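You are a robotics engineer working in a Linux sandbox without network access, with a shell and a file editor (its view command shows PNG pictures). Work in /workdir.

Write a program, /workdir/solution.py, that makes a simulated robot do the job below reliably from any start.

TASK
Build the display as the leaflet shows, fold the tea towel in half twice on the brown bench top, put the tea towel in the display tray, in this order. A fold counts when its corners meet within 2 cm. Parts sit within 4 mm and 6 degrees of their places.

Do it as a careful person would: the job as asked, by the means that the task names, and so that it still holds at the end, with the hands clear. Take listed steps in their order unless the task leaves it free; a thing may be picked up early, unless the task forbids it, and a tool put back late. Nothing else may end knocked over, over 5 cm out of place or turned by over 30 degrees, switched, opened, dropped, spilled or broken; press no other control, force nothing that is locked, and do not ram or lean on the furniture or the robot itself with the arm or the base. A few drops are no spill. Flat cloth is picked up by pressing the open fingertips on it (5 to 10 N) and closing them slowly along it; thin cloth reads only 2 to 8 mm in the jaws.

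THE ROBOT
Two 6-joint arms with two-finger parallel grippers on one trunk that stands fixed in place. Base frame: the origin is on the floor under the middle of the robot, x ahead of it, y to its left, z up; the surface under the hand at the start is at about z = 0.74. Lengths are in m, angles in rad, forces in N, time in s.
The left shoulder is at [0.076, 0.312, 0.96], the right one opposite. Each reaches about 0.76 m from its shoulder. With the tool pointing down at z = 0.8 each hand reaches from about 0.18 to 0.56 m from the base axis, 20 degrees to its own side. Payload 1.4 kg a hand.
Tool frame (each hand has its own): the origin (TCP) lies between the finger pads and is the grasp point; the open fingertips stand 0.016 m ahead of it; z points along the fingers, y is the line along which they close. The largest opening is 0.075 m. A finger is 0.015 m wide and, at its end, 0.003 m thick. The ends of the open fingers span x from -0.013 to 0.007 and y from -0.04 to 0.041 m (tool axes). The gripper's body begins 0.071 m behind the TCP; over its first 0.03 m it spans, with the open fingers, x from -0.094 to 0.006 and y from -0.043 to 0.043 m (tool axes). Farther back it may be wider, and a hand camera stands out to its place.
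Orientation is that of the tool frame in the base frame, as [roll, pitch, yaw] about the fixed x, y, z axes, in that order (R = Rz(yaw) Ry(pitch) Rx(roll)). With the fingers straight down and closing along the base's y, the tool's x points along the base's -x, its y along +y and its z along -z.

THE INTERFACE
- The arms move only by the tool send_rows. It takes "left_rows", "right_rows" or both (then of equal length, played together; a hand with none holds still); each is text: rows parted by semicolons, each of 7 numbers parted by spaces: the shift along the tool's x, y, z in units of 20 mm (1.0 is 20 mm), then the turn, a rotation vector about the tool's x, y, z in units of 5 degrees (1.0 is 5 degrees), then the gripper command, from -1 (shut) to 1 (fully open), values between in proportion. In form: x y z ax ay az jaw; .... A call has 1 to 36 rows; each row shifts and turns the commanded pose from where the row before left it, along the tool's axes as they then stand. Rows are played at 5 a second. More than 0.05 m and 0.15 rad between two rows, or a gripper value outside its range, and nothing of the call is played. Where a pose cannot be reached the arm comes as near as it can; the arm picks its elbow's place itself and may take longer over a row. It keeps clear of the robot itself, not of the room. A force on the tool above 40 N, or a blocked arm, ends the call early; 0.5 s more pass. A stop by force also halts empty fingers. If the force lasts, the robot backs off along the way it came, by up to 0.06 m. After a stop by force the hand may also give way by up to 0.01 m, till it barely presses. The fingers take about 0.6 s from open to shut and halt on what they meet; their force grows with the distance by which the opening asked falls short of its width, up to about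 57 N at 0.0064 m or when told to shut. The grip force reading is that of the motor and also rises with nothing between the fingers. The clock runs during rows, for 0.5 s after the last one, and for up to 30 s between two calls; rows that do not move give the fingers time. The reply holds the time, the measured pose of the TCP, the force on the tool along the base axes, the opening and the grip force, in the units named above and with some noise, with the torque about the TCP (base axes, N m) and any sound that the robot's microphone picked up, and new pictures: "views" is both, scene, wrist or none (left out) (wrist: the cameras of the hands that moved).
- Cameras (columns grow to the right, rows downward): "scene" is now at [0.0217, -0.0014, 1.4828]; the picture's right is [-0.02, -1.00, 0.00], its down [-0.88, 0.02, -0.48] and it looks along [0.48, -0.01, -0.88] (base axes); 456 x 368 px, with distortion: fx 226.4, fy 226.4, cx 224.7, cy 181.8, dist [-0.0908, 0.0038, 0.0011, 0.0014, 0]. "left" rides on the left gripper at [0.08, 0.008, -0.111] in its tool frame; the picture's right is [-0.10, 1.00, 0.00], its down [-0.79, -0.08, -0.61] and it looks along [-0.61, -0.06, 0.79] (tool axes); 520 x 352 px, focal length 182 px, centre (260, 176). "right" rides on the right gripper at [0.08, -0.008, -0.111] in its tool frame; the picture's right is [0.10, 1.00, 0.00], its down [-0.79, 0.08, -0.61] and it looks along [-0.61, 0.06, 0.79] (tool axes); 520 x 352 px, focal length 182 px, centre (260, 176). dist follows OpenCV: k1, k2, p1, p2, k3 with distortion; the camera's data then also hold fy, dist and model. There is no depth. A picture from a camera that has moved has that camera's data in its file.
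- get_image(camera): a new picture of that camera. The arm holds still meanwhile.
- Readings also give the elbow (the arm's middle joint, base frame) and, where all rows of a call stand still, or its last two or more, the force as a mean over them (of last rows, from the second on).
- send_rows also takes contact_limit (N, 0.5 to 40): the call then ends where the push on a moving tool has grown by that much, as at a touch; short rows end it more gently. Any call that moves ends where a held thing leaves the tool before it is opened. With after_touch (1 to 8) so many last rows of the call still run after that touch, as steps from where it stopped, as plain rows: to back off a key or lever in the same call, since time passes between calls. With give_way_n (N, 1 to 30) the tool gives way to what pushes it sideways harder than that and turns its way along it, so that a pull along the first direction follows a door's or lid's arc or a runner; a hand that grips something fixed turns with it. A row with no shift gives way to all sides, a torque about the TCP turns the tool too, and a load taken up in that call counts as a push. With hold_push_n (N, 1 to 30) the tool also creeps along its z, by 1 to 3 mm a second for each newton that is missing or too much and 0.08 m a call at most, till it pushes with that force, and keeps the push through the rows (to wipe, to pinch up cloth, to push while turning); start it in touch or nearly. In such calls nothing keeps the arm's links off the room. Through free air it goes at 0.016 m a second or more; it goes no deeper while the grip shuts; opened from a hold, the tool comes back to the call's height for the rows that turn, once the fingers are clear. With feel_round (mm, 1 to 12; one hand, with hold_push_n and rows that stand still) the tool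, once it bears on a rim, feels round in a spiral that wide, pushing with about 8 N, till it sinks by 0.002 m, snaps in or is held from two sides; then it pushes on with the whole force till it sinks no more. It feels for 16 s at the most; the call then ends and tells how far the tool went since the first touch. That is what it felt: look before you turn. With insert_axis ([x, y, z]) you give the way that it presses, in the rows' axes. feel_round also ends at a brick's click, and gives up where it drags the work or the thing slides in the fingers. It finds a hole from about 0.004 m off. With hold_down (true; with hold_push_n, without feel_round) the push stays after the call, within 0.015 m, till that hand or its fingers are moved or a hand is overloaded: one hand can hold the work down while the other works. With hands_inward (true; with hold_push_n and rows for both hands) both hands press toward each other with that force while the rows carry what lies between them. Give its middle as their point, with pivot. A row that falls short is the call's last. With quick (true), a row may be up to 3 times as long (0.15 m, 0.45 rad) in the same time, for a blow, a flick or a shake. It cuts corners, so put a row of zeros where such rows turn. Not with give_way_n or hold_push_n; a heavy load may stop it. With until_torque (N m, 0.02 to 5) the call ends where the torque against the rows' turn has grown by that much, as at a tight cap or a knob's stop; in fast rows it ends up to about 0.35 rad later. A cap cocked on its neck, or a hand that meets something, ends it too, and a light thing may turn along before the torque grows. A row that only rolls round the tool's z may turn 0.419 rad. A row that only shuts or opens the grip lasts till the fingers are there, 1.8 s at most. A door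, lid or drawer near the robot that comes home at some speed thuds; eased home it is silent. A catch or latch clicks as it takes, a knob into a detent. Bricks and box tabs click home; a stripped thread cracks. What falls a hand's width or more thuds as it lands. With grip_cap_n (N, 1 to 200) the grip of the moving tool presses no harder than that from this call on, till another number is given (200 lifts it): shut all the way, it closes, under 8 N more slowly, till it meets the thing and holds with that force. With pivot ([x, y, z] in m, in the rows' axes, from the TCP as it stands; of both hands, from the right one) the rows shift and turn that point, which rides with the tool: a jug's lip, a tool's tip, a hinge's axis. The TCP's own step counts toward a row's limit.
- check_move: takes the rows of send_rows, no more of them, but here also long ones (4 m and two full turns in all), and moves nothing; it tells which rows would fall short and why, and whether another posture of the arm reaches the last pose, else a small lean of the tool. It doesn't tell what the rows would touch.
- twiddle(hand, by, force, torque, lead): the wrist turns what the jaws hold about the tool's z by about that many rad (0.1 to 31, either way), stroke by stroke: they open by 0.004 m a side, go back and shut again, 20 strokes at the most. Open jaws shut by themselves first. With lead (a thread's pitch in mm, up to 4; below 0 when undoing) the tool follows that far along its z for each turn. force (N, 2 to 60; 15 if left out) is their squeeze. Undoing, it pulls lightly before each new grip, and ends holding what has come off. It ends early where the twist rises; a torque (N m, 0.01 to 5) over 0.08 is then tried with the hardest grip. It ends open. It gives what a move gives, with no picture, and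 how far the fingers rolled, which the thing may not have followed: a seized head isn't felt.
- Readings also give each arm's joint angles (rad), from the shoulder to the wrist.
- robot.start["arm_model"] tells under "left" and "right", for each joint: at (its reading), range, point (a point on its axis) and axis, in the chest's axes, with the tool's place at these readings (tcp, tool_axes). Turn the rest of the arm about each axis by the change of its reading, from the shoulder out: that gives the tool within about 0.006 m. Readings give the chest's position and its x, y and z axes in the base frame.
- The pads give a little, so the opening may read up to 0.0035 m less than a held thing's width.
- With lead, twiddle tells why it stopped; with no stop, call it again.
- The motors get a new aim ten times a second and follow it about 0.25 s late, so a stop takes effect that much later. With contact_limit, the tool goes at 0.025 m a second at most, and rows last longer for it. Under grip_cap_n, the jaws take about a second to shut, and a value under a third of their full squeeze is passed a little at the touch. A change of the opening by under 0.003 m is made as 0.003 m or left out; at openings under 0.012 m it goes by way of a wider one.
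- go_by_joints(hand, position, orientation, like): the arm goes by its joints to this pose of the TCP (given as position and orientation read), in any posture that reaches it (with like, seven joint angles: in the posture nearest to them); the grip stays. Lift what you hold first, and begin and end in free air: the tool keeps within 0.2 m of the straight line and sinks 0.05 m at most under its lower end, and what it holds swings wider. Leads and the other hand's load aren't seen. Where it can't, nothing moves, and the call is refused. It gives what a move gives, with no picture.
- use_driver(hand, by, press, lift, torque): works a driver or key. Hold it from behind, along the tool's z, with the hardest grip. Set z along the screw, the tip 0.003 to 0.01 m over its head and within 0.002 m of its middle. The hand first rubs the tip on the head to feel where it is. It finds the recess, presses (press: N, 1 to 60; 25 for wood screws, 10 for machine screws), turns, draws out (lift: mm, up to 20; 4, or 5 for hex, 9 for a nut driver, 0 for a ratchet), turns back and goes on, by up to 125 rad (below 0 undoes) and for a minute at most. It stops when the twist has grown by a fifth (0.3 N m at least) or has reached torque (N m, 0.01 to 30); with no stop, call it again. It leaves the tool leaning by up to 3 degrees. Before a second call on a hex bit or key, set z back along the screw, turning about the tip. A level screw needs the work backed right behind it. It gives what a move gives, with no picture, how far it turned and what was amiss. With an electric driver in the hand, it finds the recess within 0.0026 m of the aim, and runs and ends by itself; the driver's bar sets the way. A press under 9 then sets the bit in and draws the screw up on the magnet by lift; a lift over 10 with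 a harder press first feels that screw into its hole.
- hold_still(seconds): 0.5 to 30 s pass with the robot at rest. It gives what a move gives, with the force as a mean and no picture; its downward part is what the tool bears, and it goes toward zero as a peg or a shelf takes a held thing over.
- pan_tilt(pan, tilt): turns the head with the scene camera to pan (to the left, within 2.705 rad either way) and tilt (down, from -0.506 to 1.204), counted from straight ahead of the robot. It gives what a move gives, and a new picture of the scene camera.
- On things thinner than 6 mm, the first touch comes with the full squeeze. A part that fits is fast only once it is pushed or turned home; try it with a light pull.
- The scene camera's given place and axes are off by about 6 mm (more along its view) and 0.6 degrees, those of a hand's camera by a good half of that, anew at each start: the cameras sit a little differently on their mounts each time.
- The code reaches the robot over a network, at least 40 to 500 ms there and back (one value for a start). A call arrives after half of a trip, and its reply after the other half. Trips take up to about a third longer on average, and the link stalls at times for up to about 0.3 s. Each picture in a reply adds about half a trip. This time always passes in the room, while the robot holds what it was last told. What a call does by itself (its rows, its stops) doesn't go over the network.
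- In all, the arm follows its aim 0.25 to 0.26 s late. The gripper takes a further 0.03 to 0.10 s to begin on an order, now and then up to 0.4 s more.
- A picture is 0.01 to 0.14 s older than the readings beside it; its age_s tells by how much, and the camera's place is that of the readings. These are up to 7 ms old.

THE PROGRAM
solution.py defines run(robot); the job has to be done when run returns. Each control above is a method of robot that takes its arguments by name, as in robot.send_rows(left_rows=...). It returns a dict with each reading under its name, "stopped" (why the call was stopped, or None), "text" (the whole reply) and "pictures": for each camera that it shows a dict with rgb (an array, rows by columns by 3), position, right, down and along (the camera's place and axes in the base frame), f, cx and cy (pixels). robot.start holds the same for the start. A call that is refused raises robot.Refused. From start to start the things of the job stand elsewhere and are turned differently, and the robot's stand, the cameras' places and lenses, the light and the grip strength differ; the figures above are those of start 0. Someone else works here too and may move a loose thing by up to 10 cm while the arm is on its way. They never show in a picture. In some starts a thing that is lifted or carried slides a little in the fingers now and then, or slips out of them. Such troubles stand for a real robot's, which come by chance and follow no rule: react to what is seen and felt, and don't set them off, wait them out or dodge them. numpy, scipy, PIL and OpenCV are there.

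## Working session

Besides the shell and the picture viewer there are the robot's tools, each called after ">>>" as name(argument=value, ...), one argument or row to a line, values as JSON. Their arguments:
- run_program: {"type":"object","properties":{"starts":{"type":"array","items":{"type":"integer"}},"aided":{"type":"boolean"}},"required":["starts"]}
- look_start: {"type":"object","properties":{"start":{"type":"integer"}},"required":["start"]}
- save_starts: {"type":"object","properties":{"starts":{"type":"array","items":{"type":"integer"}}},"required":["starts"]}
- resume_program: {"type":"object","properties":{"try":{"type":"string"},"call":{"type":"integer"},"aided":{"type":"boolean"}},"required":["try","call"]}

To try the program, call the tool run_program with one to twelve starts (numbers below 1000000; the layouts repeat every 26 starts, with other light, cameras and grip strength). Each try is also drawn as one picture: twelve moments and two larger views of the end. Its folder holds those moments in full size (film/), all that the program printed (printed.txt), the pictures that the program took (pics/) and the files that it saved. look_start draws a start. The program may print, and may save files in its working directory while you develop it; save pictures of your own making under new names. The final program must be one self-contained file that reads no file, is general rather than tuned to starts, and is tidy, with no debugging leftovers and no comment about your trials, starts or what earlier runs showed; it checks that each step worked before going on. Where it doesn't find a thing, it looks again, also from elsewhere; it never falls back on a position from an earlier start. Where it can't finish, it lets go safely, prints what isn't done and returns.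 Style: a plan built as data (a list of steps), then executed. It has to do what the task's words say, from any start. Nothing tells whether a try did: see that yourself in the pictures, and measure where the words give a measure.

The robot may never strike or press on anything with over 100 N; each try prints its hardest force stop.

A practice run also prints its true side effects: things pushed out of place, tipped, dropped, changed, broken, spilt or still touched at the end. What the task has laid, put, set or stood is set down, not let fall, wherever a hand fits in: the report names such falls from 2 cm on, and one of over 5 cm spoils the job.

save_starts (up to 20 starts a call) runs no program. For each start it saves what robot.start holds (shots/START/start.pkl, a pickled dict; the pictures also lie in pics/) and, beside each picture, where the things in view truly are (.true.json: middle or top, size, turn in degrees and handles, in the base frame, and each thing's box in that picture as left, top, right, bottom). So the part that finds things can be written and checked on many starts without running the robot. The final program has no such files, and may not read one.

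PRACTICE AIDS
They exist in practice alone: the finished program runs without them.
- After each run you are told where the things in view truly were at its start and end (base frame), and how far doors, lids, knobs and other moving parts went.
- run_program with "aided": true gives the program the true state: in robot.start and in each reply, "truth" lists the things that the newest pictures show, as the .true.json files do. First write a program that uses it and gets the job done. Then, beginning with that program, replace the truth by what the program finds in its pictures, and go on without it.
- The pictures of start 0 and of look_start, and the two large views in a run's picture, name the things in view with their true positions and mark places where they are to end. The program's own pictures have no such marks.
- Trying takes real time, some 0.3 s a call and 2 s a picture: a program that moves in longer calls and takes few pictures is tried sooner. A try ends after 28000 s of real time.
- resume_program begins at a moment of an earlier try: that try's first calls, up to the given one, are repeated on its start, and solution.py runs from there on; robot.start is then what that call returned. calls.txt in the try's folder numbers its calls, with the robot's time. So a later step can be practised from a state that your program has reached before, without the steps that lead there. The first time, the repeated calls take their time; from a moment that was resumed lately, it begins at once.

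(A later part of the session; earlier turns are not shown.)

```bash
cd /workdir && cat src/m_hands.py src/l_grasps.py src/k_survey.py
```

```text
GRIPPED = spread(np.array([2.5, 0.4, 2.5]), np.array([1.2, 2.5, 1.2]))
SLIDING = spread(np.array([5, 0.4, 6]), np.array([2, 9, 2]))
LOOSE = 0.012


class Handler(Surveyor):
    """Picks things up, hands them over and sets them down."""

    def holder(self, thing):
        return next((side for side in SIDE if thing in self.held(side)), None)

    def can_hold(self, side, thing, grasp, T, margin=0.007, leaving=False):
        """Whether a hand can come to a thing at T for this grasp, or else leave it there."""
        G, width = (grasp.T, min(OPENING, grasp.width + LOOSE)) if leaving else (grasp.aim, grasp.opening)
        poses = [drawn_back(T @ G, back) for back in (0, 0.04)]
        if min(self.arm[side].ease(P) for P in poses) < 0.1 * self.care:
            return False
        obstacles = self.obstacles(side, [thing], other_arm=False)
        return all(self.fits(side, P, obstacles, margin, width=width, load=False) for P in poses)

    def can_lift(self, side, T, height):
        return self.arm[side].ease(shifted(T, UP * height)) > 0.03

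    def grip(self, side, thing, grasp):
        """Shuts the fingers on a thing, which from then on rides with the hand."""
        arm = self.arm[side]
        self.rig.set_jaws({side: 0.0}, rows=2 + int((grasp.opening - grasp.width) / 0.008))
        if not -0.005 < arm.width - grasp.width < 0.004:
            self.let_go(side, grasp.opening)
            raise Trouble(f"the {side} hand missed the {thing.name}")
        G = grasp.T @ inv(thing.T @ grasp.aim) @ arm.tool
        R = G[:3, :3]
        axis = np.cross(R[:, 1], grasp.T[:3, 1])
        G = pose(G[:3, 3] - grasp.T[:3, 1] * ((G[:3, 3] - grasp.T[:3, 3]) @ grasp.T[:3, 1]), rot(axis) @ R)
        T, pads = arm.tool @ inv(G), apply(arm.tool, UP * PAD)
        thing.put(arm.hand, T, *(doubt_about(pads, arm.tool[:3, :3], doubt, T) for doubt in (GRIPPED, SLIDING)))
        arm.holding = arm.width

    def open_hand(self, side, opening=OPENING, rows=1):
        for _ in range(3):
            if abs(self.arm[side].width - opening) < 0.004 or self.rig.set_jaws({side: opening}, rows, 4 - rows // 2):
                return

    def let_go(self, side, opening, back=0.05):
        """Opens the fingers and draws the hand away from where it held."""
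        arm = self.arm[side]
        self.open_hand(side, opening, 4)
        self.rig.move(side, drawn_back(arm.tool, back), 0.012, free=arm.aim_known)

    def come_to(self, side, thing, grasp):
        """Brings the open fingers round a thing, watching it on the way."""
        arm = self.arm[side]
        self.open_hand(side, grasp.opening)
        for _ in range(3):
            before = thing.T
            self.go(side, self.stand_off(side, before @ grasp.aim, 0.07))
            self.confirm(side, thing)
            if gap(before, thing.T)[0] < 0.015:
                break
        if not self.fits(side, thing.T @ grasp.aim, self.obstacles(side, [thing], False), 0, 0, width=grasp.opening):
            raise Trouble(f"the {thing.name} is not to be had this way")
        self.rig.move(side, drawn_back(thing.T @ grasp.aim, 0.035), 0.012)
        self.confirm(side, thing)
        self.rig.settle({side: drawn_back(thing.T @ grasp.aim, 0.035)}, 0.0015 if grasp.opening < OPENING else 0.0007)
        self.rig.move(side, thing.T @ grasp.aim, 0.008)
        self.rig.settle({side: thing.T @ grasp.aim}, 0.0015, 2)

    def stand_off(self, side, T, farthest):
        """The pose drawn back along the fingers, as far as there is room."""
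        obstacles = self.obstacles(side)
        poses = [drawn_back(T, back) for back in np.arange(farthest, 0.04, -0.01)]
        return next((P for P in poses if self.fits(side, P, obstacles, 0.006)), drawn_back(T, 0.04))

    def pick(self, side, thing, grasp):
        arm, height = self.arm[side], 0.04
        self.make_way(OTHER[side], thing.middle)
        self.come_to(side, thing, grasp)
        self.grip(side, thing, grasp)
        self.rig.move(side, shifted(arm.tool, UP * height), 0.006)
        self.check_hold(side, thing)

    def check_width(self, side, thing):
        if self.arm[side].width < max(self.arm[side].holding - 0.004, 0.002):
            raise Trouble(f"the {thing.name} has slipped in the fingers")

    def check_hold(self, side, thing):
        """Makes sure that a thing is still in the fingers, and sees how it sits there."""
        self.check_width(side, thing)
        self.look(side, [thing])

    def carry_to(self, side, thing, T):
        self.go(side, T @ inv(thing.local))
        self.check_hold(side, thing)

    def set_down(self, side, thing, T):
        arm = self.arm[side]
        self.make_way(OTHER[side], T[:3, 3])
        self.carry_to(side, thing, shifted(T, UP * 0.03))
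        self.rig.move(side, shifted(T, UP * 0.008) @ inv(thing.local), 0.008)
        self.rig.settle({side: shifted(T, UP * 0.008) @ inv(thing.local)}, 0.0015, 2)
        self.rig.move(side, shifted(T, -UP * 0.006) @ inv(thing.local), 0.003, free=False)
        T, opening = shifted(T, (thing.T - T)[:3, 3] * (1, 1, 0)), min(OPENING, arm.width + 0.026)
        thing.put(None, T, *(doubt_about(T[:3, 3], np.eye(3), doubt, T) for doubt in (UNEVEN, STANDING + UNEVEN)))
        self.let_go(side, opening)
        self.look(side, [thing])

    def hands_clear(self, given, taken, margin):
        """Whether the right hand can come to, and the left one leave, a thing that both hold in these ways."""
        stages = ((0, given.width, 0, taken.opening), (0, given.opening, 0, taken.width),
                  (0, given.width, 0.035, taken.opening), (0.035, given.opening, 0, taken.width))
        return all(clearance(hand_solids("left", drawn_back(given.T, a), wa),
                             hand_solids("right", drawn_back(taken.T, b), wb), margin) >= margin for a, wa, b, wb in stages)

    def meeting(self, thing, given, taken):
        """A pose in the air at which a thing can pass from the left hand to the right one, or None."""
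        grasps, rated = {"left": given, "right": taken}, []
        for k, R in enumerate(Rotation.random(600, 0).as_matrix()):
            T = pose(np.array([0.34 + 0.04 * (k % 3), 0, 0.88 + 0.04 * (k % 2)]) - R @ thing.shape.middle, R)
            if all(self.arm[side].ease(T @ g.T) > 0.15 * self.care for side, g in grasps.items()):
                rated.append((sum(self.arm[side].comfort(T @ g.T) for side, g in grasps.items()) + 0.1 * R[2, 2], T))
        for _, T in sorted(rated, key=lambda entry: -entry[0])[:6]:
            if all(self.can_hold(side, thing, g, T, 0.025) for side, g in grasps.items()):
                left, right = (self.arm[s].solids(self.arm[s].solve(T @ g.T), g.opening) for s, g in grasps.items())
                if min(clearance(left[-4:], right), clearance(left, right[-4:])) > 0.012 + 0.013 * self.care:
                    return T
        return None

    def hand_over(self, thing, taken, T):
        """Passes a thing from the left hand to the right one."""
        left = self.arm["left"]
        self.make_way("right", T[:3, 3])
        self.carry_to("left", thing, T)
        opening = min(OPENING, left.width + 0.026)
        self.come_to("right", thing, taken)
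        self.grip("right", thing, taken)
        self.let_go("left", opening, 0.06)
        self.check_hold("right", thing)


PAD = 0.011
X_AXIS, Y_AXIS = np.eye(3)[:2]


class Grasp:
    """A way to hold a shape: the tool's pose in the shape's frame, the width held, and how awkward it is."""

    def __init__(self, T, width, cost=0.0):
        self.T, self.width, self.cost = T, width, cost
        self.aim, self.opening = T, min(OPENING, width + 0.026)

    def askew(self, angle):
        """This grasp begun at an angle, for a thing that turns into it as the fingers shut."""
        grasp = Grasp(self.T, self.width, self.cost + 1.5 + abs(angle))
        grasp.aim, grasp.opening = pose(R=rz(angle)) @ self.T, 0.06
        return grasp


def fan(point, closing, approach, tilts, width, cost):
    """Grasps with the pads at a point and the camera to either side, tilted (degrees) about the closing line."""
    out = []
    for y in (closing, -closing):
        for tilt in np.radians(tilts):
            z = rot(-y * tilt) @ approach
            T = pose(point - z * PAD, np.column_stack([np.cross(y, z), y, z]))
            out.append(Grasp(T, width, cost + 0.3 * (tilt - 0.05) ** 2))
    return out


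def board_grasps(thickness, height, aside):
    """Across a board's faces from above, and across its height for when it lies flat."""
    out = [g for x in (0, -aside, aside)
           for g in fan((x, 0, height - 0.016), Y_AXIS, -UP, range(-45, 76, 15), thickness, 0.5 * bool(x))]
    return out + [g for x in (-aside, aside) for s in (-1, 1)
                  for g in fan((x, s * (thickness / 2 - 0.008), height / 2), UP, s * Y_AXIS, range(-30, 46, 15), height, 1.0)]


def all_grasps():
    label = board_grasps(0.012, 0.046, 0.022) + fan((0, 0, 0.03), X_AXIS, -UP, range(-30, 76, 15), 0.07, 2.0)
    post = [g for a in np.arange(12) * np.pi / 12 for z, tilts in ((0.097, (0, 30, 50, 70, 90, -90)), (0.06, (-55,)))
            for g in fan((0, 0, z), rz(a) @ X_AXIS, -UP, tilts, 2 * DOWEL, 0.0)]
    hoop = fan((0, 0, 0.057), X_AXIS, -UP, range(-90, 91, 15), 0.062, 0.4)
    for a in np.radians(np.arange(-90, 91, 22.5)):
        hoop += fan(UP * 0.057 + ry(a) @ UP * 0.016, Y_AXIS, -ry(a) @ UP, (-20, 0, 20), 0.008, 0.15 * a * a)
    hoop += [g.askew(angle) for g in hoop if g.cost < 0.3 for angle in (-0.6, -0.35, 0.35, 0.6)]
    grasps = {LABEL: label, SIGN: board_grasps(0.02, 0.05, 0.035), POST: post, HOOP: hoop}
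    return {shape: sorted((g for g in some if clearance(placed(PALM, g.T), placed(shape.solids, pose())) > 0.005),
                          key=lambda g: g.cost) for shape, some in grasps.items()}


GRASPS = all_grasps()
TRAY_GRASPS = [g for point, closing, width in
               [((x, y, 0.018), X_AXIS, 0.006) for x in (-0.1145, 0.1145) for y in (-0.08, 0, 0.07)]
               + [((x, -0.159, 0.018), Y_AXIS, 0.006) for x in (-0.05, 0.05)]
               for g in fan(point, closing, -UP, range(-30, 46, 15), width, 0.0)]


CALIBRATION_VIEWS = [(0.3, 0, 0.6), (0.27, 0.9, 0.35), (0.27, 0, -0.15), (0.27, -0.9, 0.35), (0.24, 0, 0.2)]
BLOCK_PLACES = (0.05, -0.06, -0.015)


class Missing(Trouble):
    """A thing is not seen where it was believed to be."""


class Surveyor(Mover):
    """Looks for things and keeps track of them."""

    def look(self, camera, things):
        """Takes a picture and returns those of the things that it confirms."""
        view = self.world.picture(camera)
        return [thing for thing in things if self.world.see(view, thing)]

    def calibrate_cameras(self):
        self.rig.set_jaws({side: OPENING for side in SIDE})
        for side in SIDE:
            self.park(side)
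            for turn in (0.3, -0.6, 0.9, None):
                if self.world.sight_fingertips(side):
                    break
                if turn is None:
                    raise Trouble(f"the {side} fingertips cannot be made out")
                self.go(side, self.arm[side].tool @ pose(R=rx(turn * 0.5) @ ry(0.1)))

    def fill_block(self, view):
        """Tells the block's ends apart by the hoop, and puts the hoop and the posts in their holes."""
        world, block = self.world, self.world.block
        scores = [rate(view, HOOP, block.T @ pose([s * BLOCK_PLACES[0], 0, 0.004]), np.zeros((1, 6)), [], 1.2)[0]
                  for s in (1, -1)]
        if scores[1] > scores[0]:
            block.reset(None, block.T @ pose(R=rz(np.pi)), STANDING)
        for thing, x in zip([world.hoop, *world.posts], BLOCK_PLACES):
            thing.put(block, block.T @ pose([x, 0, 0.004]), SEATED, SEATED)

    def find_missing(self, view):
        world = self.world
        if world.towel is None and not world.find_towel(view):
            return
        middle = world.towel.middle
        if not world.leaflet.known:
            behind = lattice((0.28, 0.46), (-0.08, 0.08), (0.133, 0.133), (3, 3, 1)) + middle
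            world.find(view, world.leaflet, middle, 1.0, seeds=behind)
        for thing in (world.tray, world.block, world.sign, world.label):
            if not thing.known and world.find(view, thing, middle, 0.72) and thing is world.block:
                self.fill_block(view)
        if world.tray.known:
            world.orient_tray(view)

    def missing(self):
        return [thing.name for thing in self.world.things[1:] if not thing.known] + ["towel"] * (self.world.towel is None)

    def survey(self):
        """Finds everything with the head, or else with the hands' cameras."""
        world = self.world
        for pan in (0.0, 0.3, -0.3):
            self.find_missing(world.turn_head(pan, 1.1))
            if not self.missing():
                break
        if pan:
            world.turn_head(0.0, 1.1)
        for side in SIDE:
            for y in (0.45, 0.25) if self.missing() else ():
                for T in self.viewpoints(side, np.array([0.45, -SIDE[side] * y, BENCH_Z]), [(0.42, 0, 0.3)]):
                    self.go(side, T)
                    self.find_missing(world.picture(side))
        if self.missing():
            raise Trouble("not found: " + ", ".join(self.missing()))

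    def calibrate_arm(self, side):
        """Looks at the things on one side from several postures, which shows the joints' offsets."""
        world = self.world
        things = [world.tray] if side == "right" else [world.block, world.sign, world.label, world.hoop, *world.posts]
        target = np.mean([thing.middle for thing in things[:4]], 0)
        good = 0
        for T in self.viewpoints(side, target, CALIBRATION_VIEWS):
            self.go(side, T)
            view = world.picture(side)
            seen = [thing for thing in things if world.see(view, thing)]
            good += bool(seen)
            if world.tray in seen:
                world.orient_tray(view)
        if good < 2:
            raise Trouble(f"the {side} camera recognises too little")

    def confirm(self, camera, thing):
        """Makes sure in a new picture that a thing is where it is believed, or finds it close by."""
        world, view = self.world, self.world.picture(camera)
        hosts = [thing]
        while isinstance(hosts[0].parent, Thing):
            hosts.insert(0, hosts[0].parent)
        seen = [world.see(view, host) for host in hosts]
        if seen[0] is False and hosts[0].parent is None and not seen[-1]:
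            before = hosts[0].T
            if world.find(view, hosts[0], hosts[0].middle, 0.16):
                if hosts[0] is not world.tray and hosts[0].T[:3, 0] @ before[:3, 0] < 0:
                    hosts[0].put(None, hosts[0].T @ pose(R=rz(np.pi)), STANDING, STANDING)
                seen = [world.see(view, host) for host in hosts]
        if seen[-1] is False:
            raise Missing(f"the {thing.name} is not where it was")

    def look_closely(self, target, wishes):
        """Takes the nearer hand to where it sees a place well. Returns which hand that is."""
        side = "left" if target[1] > -0.1 or self.held("right") else "right"
        self.make_way(OTHER[side], target)
        for T in islice(self.viewpoints(side, target, wishes), 1):
            self.go(side, T)
        return side

    def locate(self, thing):
        """Makes sure with the head's camera, or else with a hand's, where a thing is."""
        for camera in ("scene", None) if thing.known else ():
            try:
                return self.confirm(camera or self.look_closely(thing.middle, CALIBRATION_VIEWS), thing)
            except Missing:
                continue
        self.search(thing)

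    def search(self, thing):
        """Looks for a lost thing round where it was, and then all over the bench."""
        world, last = self.world, np.r_[thing.middle[:2], BENCH_Z]
        places = lattice((world.front + 0.15, world.front + 0.42), (-0.48, 0.48), (BENCH_Z, BENCH_Z), (2, 4, 1))
        for place in [last, *sorted(places, key=lambda place: np.linalg.norm(place - last))]:
            thing.lose()
            camera = self.look_closely(place, [(0.33, heading, 0.25) for heading in (0, 0.6, -0.6)])
            if world.find(world.picture(camera), thing, place, 0.3, any_way=True):
                if self.look(self.look_closely(thing.middle, CALIBRATION_VIEWS[1:]), [thing]):
                    return
        thing.lose()
        raise Trouble(f"the {thing.name} is not to be found")
```

```bash
cd /workdir && cat src/i_world.py src/f_shapes.py
```

```text
STANDING = spread(np.array([12, 12, 0.3]), np.array([0.05, 0.05, 6]))
UNEVEN = spread(np.array([2, 2, 2]), np.array([1.5, 1.5, 3]))
SEATED = spread(np.array([0.5, 0.4, 0.4]), np.array([1.2, 1.2, 1.2]))
JAW_SHADE = slabs((-0.06, 0.005, -0.02, 0.02, -0.06), (-0.06, 0.005, -0.02, 0.02, 0.016))
FINGERTIP = np.array([0.0047, 0.002, 0.0164])
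CHECK, STRIPE = 0.046, 0.015
FACING = np.array([[1.0, 0, 0], [0, 1, 0], [-1, 0, 0], [0, -1, 0]])


class Thing(Frame):
    """A rigid thing in the room."""

    def __init__(self, belief, name, shape):
        super().__init__(belief, None, pose(), STANDING)
        self.name, self.shape, self.known, self.play = name, shape, False, STANDING

    def put(self, parent, T, doubt, play):
        """Believes the thing to be at T, fixed to a parent; `play` is how far it may come to shift there."""
        self.reset(parent, T, doubt)
        self.known, self.play = True, play

    def lose(self):
        self.put(None, self.T, STANDING, STANDING)
        self.known = False

    @property
    def solids(self):
        return placed(self.shape.solids, self.T) if self.known else []

    @property
    def middle(self):
        return apply(self.T, self.shape.middle)

    @property
    def corners(self):
        return apply(self.T, self.shape.corners)


def doubt_about(point, R, doubt, T):
    """A doubt given about a point along the axes R, in the axes of a thing at T."""
    A = np.linalg.solve(twist_map(T), twist_map(pose(point, R)))
    return A @ doubt @ A.T


def on_bench(T, rest=pose()):
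    """The pose near T at which a thing lies flat on the bench, in one of its ways to rest."""
    flat = pose(UP * BENCH_Z, rz(heading_of(T[:3, :3] @ rest[0, :3]))) @ rest
    return shifted(flat, (T - flat)[:3, 3] * (1, 1, 0))


class Sighting:
    """Points of a frame and the pixels at which they were seen."""

    def __init__(self, points, uv):
        self.points, self.uv = np.repeat(points, 2, 0), np.repeat(uv, 2, 0)
        self.normals, self.weights = np.tile(np.eye(2), (len(uv), 1)), np.full(2 * len(uv), 1 / 0.4 ** 2)


class Outline:
    """The towel as it lies: a rectangle on the bench, and the points at which its sides were last seen."""

    def __init__(self, T, size):
        self.T, self.size, self.seen = T, np.array(size, float), [np.zeros((0, 3))] * 4

    @property
    def middle(self):
        return self.T[:3, 3]

    @property
    def corners(self):
        return apply(self.T, lattice((-0.5, 0.5), (-0.5, 0.5), (0, 0), (2, 2, 1)) * np.r_[self.size, 0])

    def bulge(self, side):
        """How far the middle of a side stands out beyond its ends."""
        P = apply(inv(self.T), self.seen[side])
        along = P @ FACING[side - 1] * 2 / self.size[1 - side % 2]
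        return -np.polyfit(along, P @ FACING[side], 2)[0] if len(P) > 20 else 0.0

    def complete(self, size, front):
        """Places a side that is hidden or hangs over the bench's edge by the opposite side and the towel's known size."""
        for k, out in enumerate(FACING):
            hanging = apply(self.T, out * size[k % 2] / 2)[0] < front + 0.02
            if (hanging or len(self.seen[k]) < 0.6 * len(self.seen[k - 2])) and self.T[0, :3] @ out < -0.7:
                self.T = self.T @ pose(out * (size - self.size)[k % 2] / 2)
                self.size[k % 2] = size[k % 2]

    def fit(self, seen):
        """Moves the sides onto points that were seen on them; a side without any follows the opposite one."""
        side = np.concatenate([np.full(len(points), k) for k, points in enumerate(seen)])
        P, n = apply(inv(self.T), np.vstack(seen)), FACING[side]
        A, b = np.c_[np.eye(4)[side], np.cross(P, n)[:, 2]], (P * n).sum(1) - np.tile(self.size / 2, 2)[side]
        habit = np.array([[1, 0, 1, 0, 0], [0, 1, 0, 1, 0]])
        prior, weights = habit.T @ habit * 0.3 + np.eye(5) * 1e-4, np.ones(len(b))
        for width in (0.01, 0.005, 0.003, 0.003):
            d = np.linalg.solve(A.T @ (A * weights[:, None]) + prior, A.T @ (b * weights))
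            weights = 1 / (1 + ((A @ d - b) / width) ** 2)
        self.T = self.T @ pose(R=rz(-d[4])) @ pose([*(d[:2] - d[2:4]) / 2, 0])
        self.size, self.seen = self.size + d[:2] + d[2:4], seen


class World:
    """What is known of the robot and the things around it, and how pictures add to that."""

    def __init__(self, robot):
        self.belief = Belief()
        self.rig = Rig(robot, self.belief)
        self.arm = self.rig.arm
        self.neck = Frame(self.belief, None, stated_pose(robot.start["pictures"]["scene"]), spread(0.5, 0.05))
        self.head = Frame(self.belief, self.neck, pose(), spread(np.array([6, 6, 10]), 0.6))
        self.things = [Thing(self.belief, name, shape) for name, shape in (
            ("leaflet", LEAFLET), ("tray", TRAY), ("post block", BLOCK), ("sign", SIGN), ("label", LABEL),
            ("hoop", HOOP), ("first post", POST), ("second post", POST))]
        self.leaflet, self.tray, self.block, self.sign, self.label, self.hoop, *self.posts = self.things
        self.towel, self.front, self.stripes, self.rail_votes = None, None, np.ones(2), 0.0

    def picture(self, camera):
        picture = self.rig.robot.get_image(camera=camera)["pictures"][camera]
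        return View(picture, self.head if camera == "scene" else self.arm[camera].camera)

    def turn_head(self, pan, tilt):
        picture = self.rig.take(self.rig.robot.pan_tilt(pan=pan, tilt=tilt))["pictures"]["scene"]
        self.neck.local = stated_pose(picture)
        return View(picture, self.head)

    def screens(self, view, thing=None):
        """Everything that can hide a thing in this view."""
        out = [(s, T, 0.001) for other in self.things if other is not thing for s, T in other.solids]
        out += [(s, T, 0.004) for s, T in BEAM[:1]]
        for arm in self.arm.values():
            if view.camera is arm.camera:
                out += [(s, T, 0.002) for s, T in fingers(arm.tool, arm.width) + placed(PALM, arm.tool)]
                if thing and thing.shape is POST and thing.parent is arm.hand:
                    out.append((JAW_SHADE, arm.tool, 0.0))
            else:
                out += [(s, T, 0.004) for s, T in arm.solids(arm.q, arm.width)]
        return out

    def sight_fingertips(self, side):
        """Calibrates where the hand's camera sits from its open fingertips before a light wall."""
        arm, view = self.arm[side], self.picture(side)
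        tips = np.array([FINGERTIP * (1, s, 1) + (0, s * arm.width / 2, 0) for s in (-1, 1)])
        grey, found = view.rgb.mean(2), []
        offsets = np.stack(np.meshgrid(*[np.arange(-14, 14, 0.25)] * 2), -1)
        for tip in tips:
            guess, back = view.project(apply(arm.tool, [tip, tip - (0.01, 0, 0.02)]))
            patch = sample(grey, guess + offsets)
            labels, _ = ndimage.label(patch < (np.percentile(patch, 3) + np.percentile(patch, 70)) / 2)
            finger = offsets[labels == 1 + np.bincount(labels.ravel(), minlength=2)[1:].argmax()]
            if not len(finger):
                return False
            reach = finger @ unit(guess - back)
            found.append(guess + finger[reach > reach.max() - 0.6].mean(0))
        return self.belief.fuse(view, arm.hand, Sighting(tips, np.array(found)), 20)

    def see(self, view, thing):
        """Refines the pose of a thing near where it is believed. Returns whether it was recognised, None if hidden."""
        shape, screens = thing.shape, self.screens(view, thing)
        shown, whole = (len(in_sight(view, shape, thing.T, some)[0]) for some in (screens, []))
        if not thing.known or shown < max(15, 0.3 * whole):
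            return None
        if shape is HOOP and abs(unit(thing.middle - view.T[:3, 3]) @ thing.T[:3, 1]) < 0.3:
            return None
        doubt = self.belief.between(thing, view.camera) + spread(0.7, 0.4)
        match = max((Match(view, shape, anneal(view, shape, thing.T, 2 * doubt, screens, stages), doubt, screens)
                     for stages in (FINE, COARSE)), key=lambda match: match.merit)
        if match.quality < 0.75:
            wide = doubt + thing.play
            moved = Match(view, shape, anneal(view, shape, thing.T, wide, screens), wide, screens)
            if moved.good and moved.merit > match.merit + 0.18:
                self.belief.forget(thing, thing.play, 1.0)
                match = moved
        if match.good and not self.belief.fuse(view, thing, match, 35):
            self.belief.forget(thing, thing.play, 1.0)
            return self.belief.fuse(view, thing, match, 70)
        return match.good if match.count >= 15 else None

    def orient_tray(self, view):
        """Counts what a picture tells about which end of the tray has the rail, and turns the belief if need be."""
        tray, screens = self.tray, self.screens(view, self.tray)
        doubt = self.belief.between(tray, view.camera) + spread(np.array([3, 10, 0.5]), np.array([0.2, 0.2, 1]))
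        kept, turned = (Match(view, TRAY, anneal(view, TRAY, T, doubt, screens), doubt, screens)
                        for T in (tray.T, tray.T @ pose([0, -0.012, 0], rz(np.pi))))
        self.rail_votes += kept.merit - turned.merit
        if self.rail_votes < 0:
            tray.put(None, on_bench(turned.T), STANDING, STANDING)
            self.rail_votes *= -1
            self.see(view, tray)

    def seeds(self, view, thing, rest, near, radius):
        """Spots on the bench where the picture has the colour of a thing that rests this way."""
        shape, cell = thing.shape, 0.005
        z = BENCH_Z + apply(rest, shape.middle)[2]
        xs, ys = np.arange(0.12, 0.95, cell), np.arange(-0.85, 0.85, cell)
        P = np.stack(np.meshgrid(xs, ys, [z], indexing="ij"), -1).reshape(-1, 3)
        uv = view.project(P)
        tint, blue = (sample(view.tint(colour), uv) * view.shows(uv) for colour in (shape.colour, "blue"))
        size = 0.15 * np.ptp(shape.corners, axis=0).max() / cell
        blobs = (ndimage.gaussian_filter((tint - blue).reshape(len(xs), -1), size)
                 - 1.8 * ndimage.gaussian_filter(tint.reshape(len(xs), -1), 4 * size))
        peaks = ((blobs == ndimage.maximum_filter(blobs, 7)) & (blobs > 0.02)).ravel()
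        peaks &= (np.abs(P[:, 0] - self.front - BENCH_DEPTH / 2) < BENCH_DEPTH / 2 - 0.01)
        peaks = np.nonzero(peaks & (np.linalg.norm(P[:, :2] - near[:2], axis=1) < radius))[0]
        peaks = peaks[~hidden(view.T[:3, 3], P[peaks], self.screens(view, thing))]
        return P[peaks[np.argsort(-blobs.ravel()[peaks])[:10]]]

    def find(self, view, thing, near, radius, any_way=False, seeds=None):
        """Searches a part of the bench for a thing. Returns whether it was found."""
        shape, screens, guesses = thing.shape, self.screens(view, thing), []
        size = np.ptp(shape.corners, axis=0).max()
        shifts = lattice((-0.12 * size, 0.12 * size), (-0.12 * size, 0.12 * size), (0, 0), (7, 7, 1))
        for rest in shape.rests if any_way else shape.rests[:1]:
            for seed in self.seeds(view, thing, rest, near, radius) if seeds is None else seeds:
                tries = []
                for yaw in np.radians(np.arange(0, 360, 12)):
                    T = pose(R=rz(yaw)) @ rest
                    T = shifted(T, seed - apply(T, shape.middle))
                    scores = rate(view, shape, T, np.c_[shifts @ T[:3, :3], 0 * shifts], screens, 2.0)
                    tries.append((scores.max(), shifted(T, shifts[scores.argmax()]), rest))
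                guesses += sorted(tries, key=lambda guess: -guess[0])[:3]
        best, others = None, [s for other in self.things if other is not thing and not other.parent for s in other.solids]
        for _, T, rest in sorted(guesses, key=lambda guess: -guess[0])[:6]:
            play = doubt_about(apply(T, shape.middle), np.eye(3), STANDING + any_way * UNEVEN, T)
            doubt = play + doubt_about(apply(T, shape.middle), np.eye(3), spread(np.array([30 * size] * 2 + [2]), 0.6), T)
            T = anneal(view, shape, T, doubt, screens)
            for start in [T] + [T @ pose([0, y, 0], rz(np.pi)) for y in (0, -0.024) if shape is TRAY]:
                match = Match(view, shape, start, doubt, screens)
                if match.good and match.score > 0.8 and (best is None or match.score > best[0].score) and (
                        any_way or clearance(placed(shape.solids, match.T), others) > -0.004):
                    best = match, on_bench(match.T, rest), play
        if best is None:
            return False
        thing.put(None, best[1], best[2], best[2])
        self.belief.fuse(view, thing, best[0])
        return True

    def cloth_map(self, view, cell):
        """The bench from above: places, how blue each one is, and whether the picture shows it."""
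        xs, ys = np.arange(0.1, 0.9, cell), np.arange(-0.8, 0.7, cell)
        P = np.stack(np.meshgrid(xs, ys, [BENCH_Z + 0.002], indexing="ij"), -1)[:, :, 0]
        uv = view.project(P)
        shown = view.shows(uv)
        shown[shown] = ~hidden(view.T[:3, 3], P[shown], self.screens(view))
        return P, uv, shown

    def find_towel(self, view):
        """Finds the towel's rough outline as the largest patch with its blue in it, near where it is expected."""
        P, uv, shown = self.cloth_map(view, 0.004)
        blue = (sample(view.tint("blue"), uv) > 0.6) & shown
        pale = ndimage.binary_opening((sample(view.tones(), uv)[..., 0] > 0.33) & shown)
        labels, count = ndimage.label(pale & ndimage.binary_dilation(blue, iterations=4))
        away = np.linalg.norm(P[blue] - (self.towel.middle if self.towel else (0.42, 0, BENCH_Z)), axis=1)
        votes = np.bincount(labels[blue], np.exp(-(away / 0.35) ** 2), count + 2)[1:]
        if votes.max() < 200:
            return False
        middle, size, turn = cv2.minAreaRect(P[labels == 1 + votes.argmax()][:, :2].astype(np.float32))
        quarters = round((turn - (np.degrees(heading_of(self.towel.T[:3, 0])) if self.towel else 90)) / 90)
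        before = self.towel
        self.towel = Outline(pose([*middle, BENCH_Z], rz(np.radians(turn - 90 * quarters))), size[::1 - 2 * (quarters % 2)])
        self.trace_towel(view)
        self.front = self.bench_front(view) or self.front or self.towel.corners[:, 0].min() - 0.025
        if before:
            self.towel.complete(before.size, self.front)
        return True

    def towel_moved(self, view):
        """Whether the picture shows bare bench where the towel is believed to be."""
        local = lattice((-0.5, 0.5), (-0.5, 0.5), (0, 0), (50, 50, 1)) * np.r_[self.towel.size, 0]
        inside, P = (self.towel.size / 2 - np.abs(local[:, :2])).min(1), apply(self.towel.T, local)
        uv = view.project(P)
        shown = view.shows(uv) & ~hidden(view.T[:3, 3], P, self.screens(view)) & (P[:, 0] > self.front + 0.01)
        cloth = sample(view.tones(), uv)[..., 0] > 0.3
        return bool(((inside > 0.015) & ~cloth & shown).sum() > 0.04 * shown.sum())

    def bench_front(self, view):
        """Where the bench begins, judged by its far edge before the pale wall; None if that is unseen."""
        P = lattice((0.7, 1.3), (-0.45, 0.45), (BENCH_Z, BENCH_Z), (200, 31, 1)).reshape(31, -1, 3)
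        uv = view.project(P)
        shown = view.shows(uv)
        shown[shown] = ~hidden(view.T[:3, 3], P[shown], self.screens(view))
        wood = np.clip((0.22 - sample(view.tones(), uv)[..., 0]) / 0.15, -1, 1) * shown
        ends = [row[k, 0] for row, tone, k in zip(P, wood, np.cumsum(wood, 1).argmax(1))
                if 20 < k < 180 and tone[k - 20:k].mean() > 0.6 and tone[k:k + 20].mean() < -0.5]
        return np.percentile(ends, 65) - BENCH_DEPTH if len(ends) > 4 else None

    def read_stripes(self, view):
        """Notes to which side of the flat towel's middle the stripe lies, along the axis that runs across the picture."""
        axis = np.abs(self.towel.T[1, :2]).argmax()
        self.stripes[axis] = np.sign(self.stripe(view, self.towel.T @ pose(R=rz(axis * np.pi / 2)), 0.12, 0.1) or 1)

    def stripe(self, view, T, length=CHECK, width=0.02):
        """How far along x the towel's nearest light stripe lies from the origin of a frame on it; None if unseen."""
        local = lattice((-length, length), (-width, width), (0.004, 0.004), (90, 15, 1))
        P = apply(T, local)
        uv = view.project(P)
        shown = view.shows(uv) & ~hidden(view.T[:3, 3], P, self.screens(view))
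        angles = local[shown, :1] * 2 * np.pi / CHECK * (1, 2, 3)
        terms = np.c_[np.cos(angles), np.sin(angles), np.ones(len(angles))]
        fit = np.linalg.lstsq(terms, -sample(view.tones(), uv)[shown, 0], rcond=None)[0]
        if shown.mean() < 0.3 or np.hypot(fit[0], fit[3]) < 0.06:
            return None
        return np.arctan2(fit[3], fit[0]) * CHECK / (2 * np.pi)

    def cloth_strip(self, view, T):
        """The cloth's tones along a frame's x axis, every half millimetre; NaN where they are hidden."""
        P = apply(T, lattice((-0.1, 0.1), (-0.008, 0.016), (0, 0), (401, 9, 1))).reshape(9, -1, 3)
        uv = view.project(P)
        shown = view.shows(uv)
        shown[shown] = ~hidden(view.T[:3, 3], P[shown], self.screens(view))
        return np.where(shown, sample(view.tones(), uv)[..., 0], np.nan)

    def cloth_edge(self, view, T, half, out, reach=0.03):
        """Points at which the cloth ends, sought across a line that runs to either side of a frame's y axis."""
        count = int(half / 0.0025)
        P = apply(T, lattice((-half, half), (out - reach, out + reach), (0, 0), (count, int(reach / 0.0005), 1)))
        P = P.reshape(-1, count, 3).swapaxes(0, 1)
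        uv = view.project(P)
        shown = view.shows(uv)
        shown[shown] = ~hidden(view.T[:3, 3], P[shown], self.screens(view))
        cloth = np.clip((sample(view.tones(), uv)[..., 0] - 0.3) / 0.15, -1, 1) * shown
        ends = np.clip(np.cumsum(cloth, 1).argmax(1), 8, P.shape[1] - 10)
        return np.array([(row[k] + row[k + 1]) / 2 for row, tone, k in zip(P, cloth, ends)
                         if tone[k - 8:k].mean() > 0.6 and tone[k + 2:k + 9].mean() < -0.6]).reshape(-1, 3)

    def trace_towel(self, view):
        """Refines the towel's outline from its edges in a picture."""
        towel = self.towel
        seen = [self.cloth_edge(view, towel.T @ pose(UP * 0.002, rz((k - 1) * np.pi / 2)), towel.size[1 - k % 2] / 2 - 0.008,
                                towel.size[k % 2] / 2) for k in range(4)]
        if sum(map(len, seen)) > 10:
            towel.fit(seen)


def stroke(a, b, radius=0.0, spacing=0.005):
    """Edge points along a line, as rows of place, tangent and the radius of a rod around it."""
    length = np.linalg.norm(np.subtract(b, a))
    count = max(2, round((length - 0.004) / spacing))
    t = np.linspace(0.002 / length, 1 - 0.002 / length, 2 * count + 1)[1::2, None]
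    return np.c_[a + np.subtract(b, a) * t, np.tile([*unit(np.subtract(b, a)), radius], (count, 1))]


def circle(T, size, radius=0.0, count=16):
    a = np.arange(count) * 2 * np.pi / count
    out = np.c_[np.cos(a), np.sin(a), 0 * a]
    return np.c_[apply(T, out * size), np.cross(UP, out) @ T[:3, :3].T, np.full(count, radius)]


def loop(x, y0, y1, z, spacing=0.005):
    corners = [(-x, y0, z), (x, y0, z), (x, y1, z), (-x, y1, z)]
    return np.vstack([stroke(corners[k - 1], corners[k], 0, spacing) for k in range(4)])


def creases(solid, spacing=0.005):
    return np.vstack([stroke(a, b, 0, spacing) for a, b in solid.edges])


def dowel_edges(z0, z1):
    return np.vstack([stroke((0, 0, z0), (0, 0, z1), s * DOWEL, 0.004) for s in (-1, 1)])


def lattice(x, y, z, counts):
    axes = [np.linspace(low, high, n) for (low, high), n in zip((x, y, z), counts)]
    return np.stack(np.meshgrid(*axes), -1).reshape(-1, 3)


class Shape:
    """A kind of thing in its own frame (origin under its middle): bodies, edges, colour and points that have it,
    ways to rest, and dark pits, each with a light point beside it."""

    def __init__(self, solids, edges, colour, core, rests=(), pits=np.zeros((0, 2, 3))):
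        self.solids, self.edges, self.colour, self.core, self.pits = solids, np.vstack(edges), colour, core, pits
        self.corners = np.vstack([s.corners for s in solids])
        self.middle = (self.corners.min(0) + self.corners.max(0)) / 2
        self.rests = [pose([0, 0, -(self.corners @ R[2]).min()], R) for R in (np.eye(3), *rests)]

    def outline(self, eye):
        """The edge points that the shape itself does not hide from an eye, and their tangents."""
        P, tangents = self.edges[:, :3], self.edges[:, 3:6]
        aside = np.cross(tangents, P - eye)
        P = P + aside * self.edges[:, 6:] / (np.linalg.norm(aside, axis=1, keepdims=True) + 1e-9)
        seen = ~np.any([s.hides(eye, P, -0.0009) for s in self.solids], 0)
        return P[seen], tangents[seen]


BENCH_Z, BENCH_DEPTH = 0.74, 0.78
DOWEL = 0.006
RAIL_Y, RAIL_Z, HOLE_X = 0.150, 0.028, 0.060
RING = pose([0, 0, 0.057], rx(np.pi / 2))
FLAT = (rx(np.pi / 2), rx(-np.pi / 2))
LABEL_BODY, SIGN_BODY, BLOCK_BODY = box(0.07, 0.012, 0, 0.046), box(0.17, 0.02, 0, 0.05), box(0.17, 0.05, 0, 0.022)

LABEL = Shape([LABEL_BODY], [creases(LABEL_BODY, 0.004)], "cream",
              lattice((-0.03, 0.03), (-0.003, 0.003), (0.004, 0.042), (5, 2, 3)), FLAT)
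SIGN = Shape([SIGN_BODY], [creases(SIGN_BODY), circle(pose([0, 0, 0.05]), 0.0064)], "green",
             lattice((-0.08, 0.08), (-0.006, 0.006), (0.004, 0.046), (8, 2, 2)), FLAT)
BLOCK = Shape([BLOCK_BODY], [creases(BLOCK_BODY)], "khaki",
              lattice((-0.08, 0.08), (-0.02, 0.02), (0.004, 0.018), (8, 2, 2)))
POST = Shape([rod((0, 0, 0), (0, 0, 0.11), DOWEL, 12)],
             [dowel_edges(0, 0.11)] + [circle(pose([0, 0, z]), 0.0053, 0, 12) for z in (0, 0.11)], "dark wood",
             lattice((0, 0), (0, 0), (0.005, 0.105), (1, 1, 14)), FLAT[:1])
HOOP = Shape([rod((0, -0.004, 0.057), (0, 0.004, 0.057), 0.03, 16), rod((0, 0, 0), (0, 0, 0.028), DOWEL, 12)],
             [circle(RING, 0.027, s * 0.004, 36) for s in (-1, 1)] + [dowel_edges(0, 0.028), circle(pose(), 0.0053, 0, 12)],
             "pink", circle(RING, 0.015, 0, 12)[:, :3], FLAT)
TRAY = Shape([box(0.235, 0.324, 0, 0.005)] + [
    slabs((x0, x1, y0, y1, 0), (x0, x1, y0, y1, RAIL_Z)) for x0, x1, y0, y1 in (
        (-0.1175, 0.1175, 0.132, 0.162), (-0.1175, 0.1175, -0.162, -0.156),
        (-0.1175, -0.1115, -0.162, 0.162), (0.1115, 0.1175, -0.162, 0.162))],
    [loop(0.1175, -0.162, 0.162, z, 0.012) for z in (0, RAIL_Z)]
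    + [loop(0.1115, -0.156, 0.132, z, 0.016) for z in (0.005, RAIL_Z)]
    + [loop(0.036, RAIL_Y - 0.0066, RAIL_Y + 0.0066, RAIL_Z, 0.004)]
    + [circle(pose([s * HOLE_X, RAIL_Y, RAIL_Z]), 0.0063) for s in (-1, 1)], "pine",
    lattice((-0.1, 0.1), (-0.145, 0.125), (0.015, 0.015), (5, 6, 1)),
    pits=np.array([[(s * x, RAIL_Y, RAIL_Z) for x in pair] for s in (-1, 1) for pair in ((HOLE_X, 0.08), (0.025, 0.09), (0.008, 0.1))]))
LEAFLET = Shape([slabs((-0.21, 0.21, -0.097, 0.097, 0), (-0.21, 0.21, -0.004, 0.004, 0.265))],
                [loop(0.21, -0.097, 0.097, 0, 0.01)]
                + [stroke((x, y, 0), (x, y / 2, 0.135), 0, 0.01) for x in (-0.21, 0.21) for y in (-0.097, 0.097)],
                "cream", lattice((-0.2, 0.2), (-0.08, 0.08), (0.03, 0.03), (10, 3, 1)))
BENCH = [(slabs((0.1, 1.1, -1.0, 1.0, BENCH_Z - 0.1), (0.1, 1.1, -1.0, 1.0, BENCH_Z - 0.004)), pose())]
BEAM = [(slabs((-0.12, 0.158, -0.42, 0.42, 0.815), (-0.12, 0.158, -0.42, 0.42, 0.892)), pose()),
        (rod((-0.03, 0, 0.89), (-0.03, 0, 1.45), 0.05), pose())]
```

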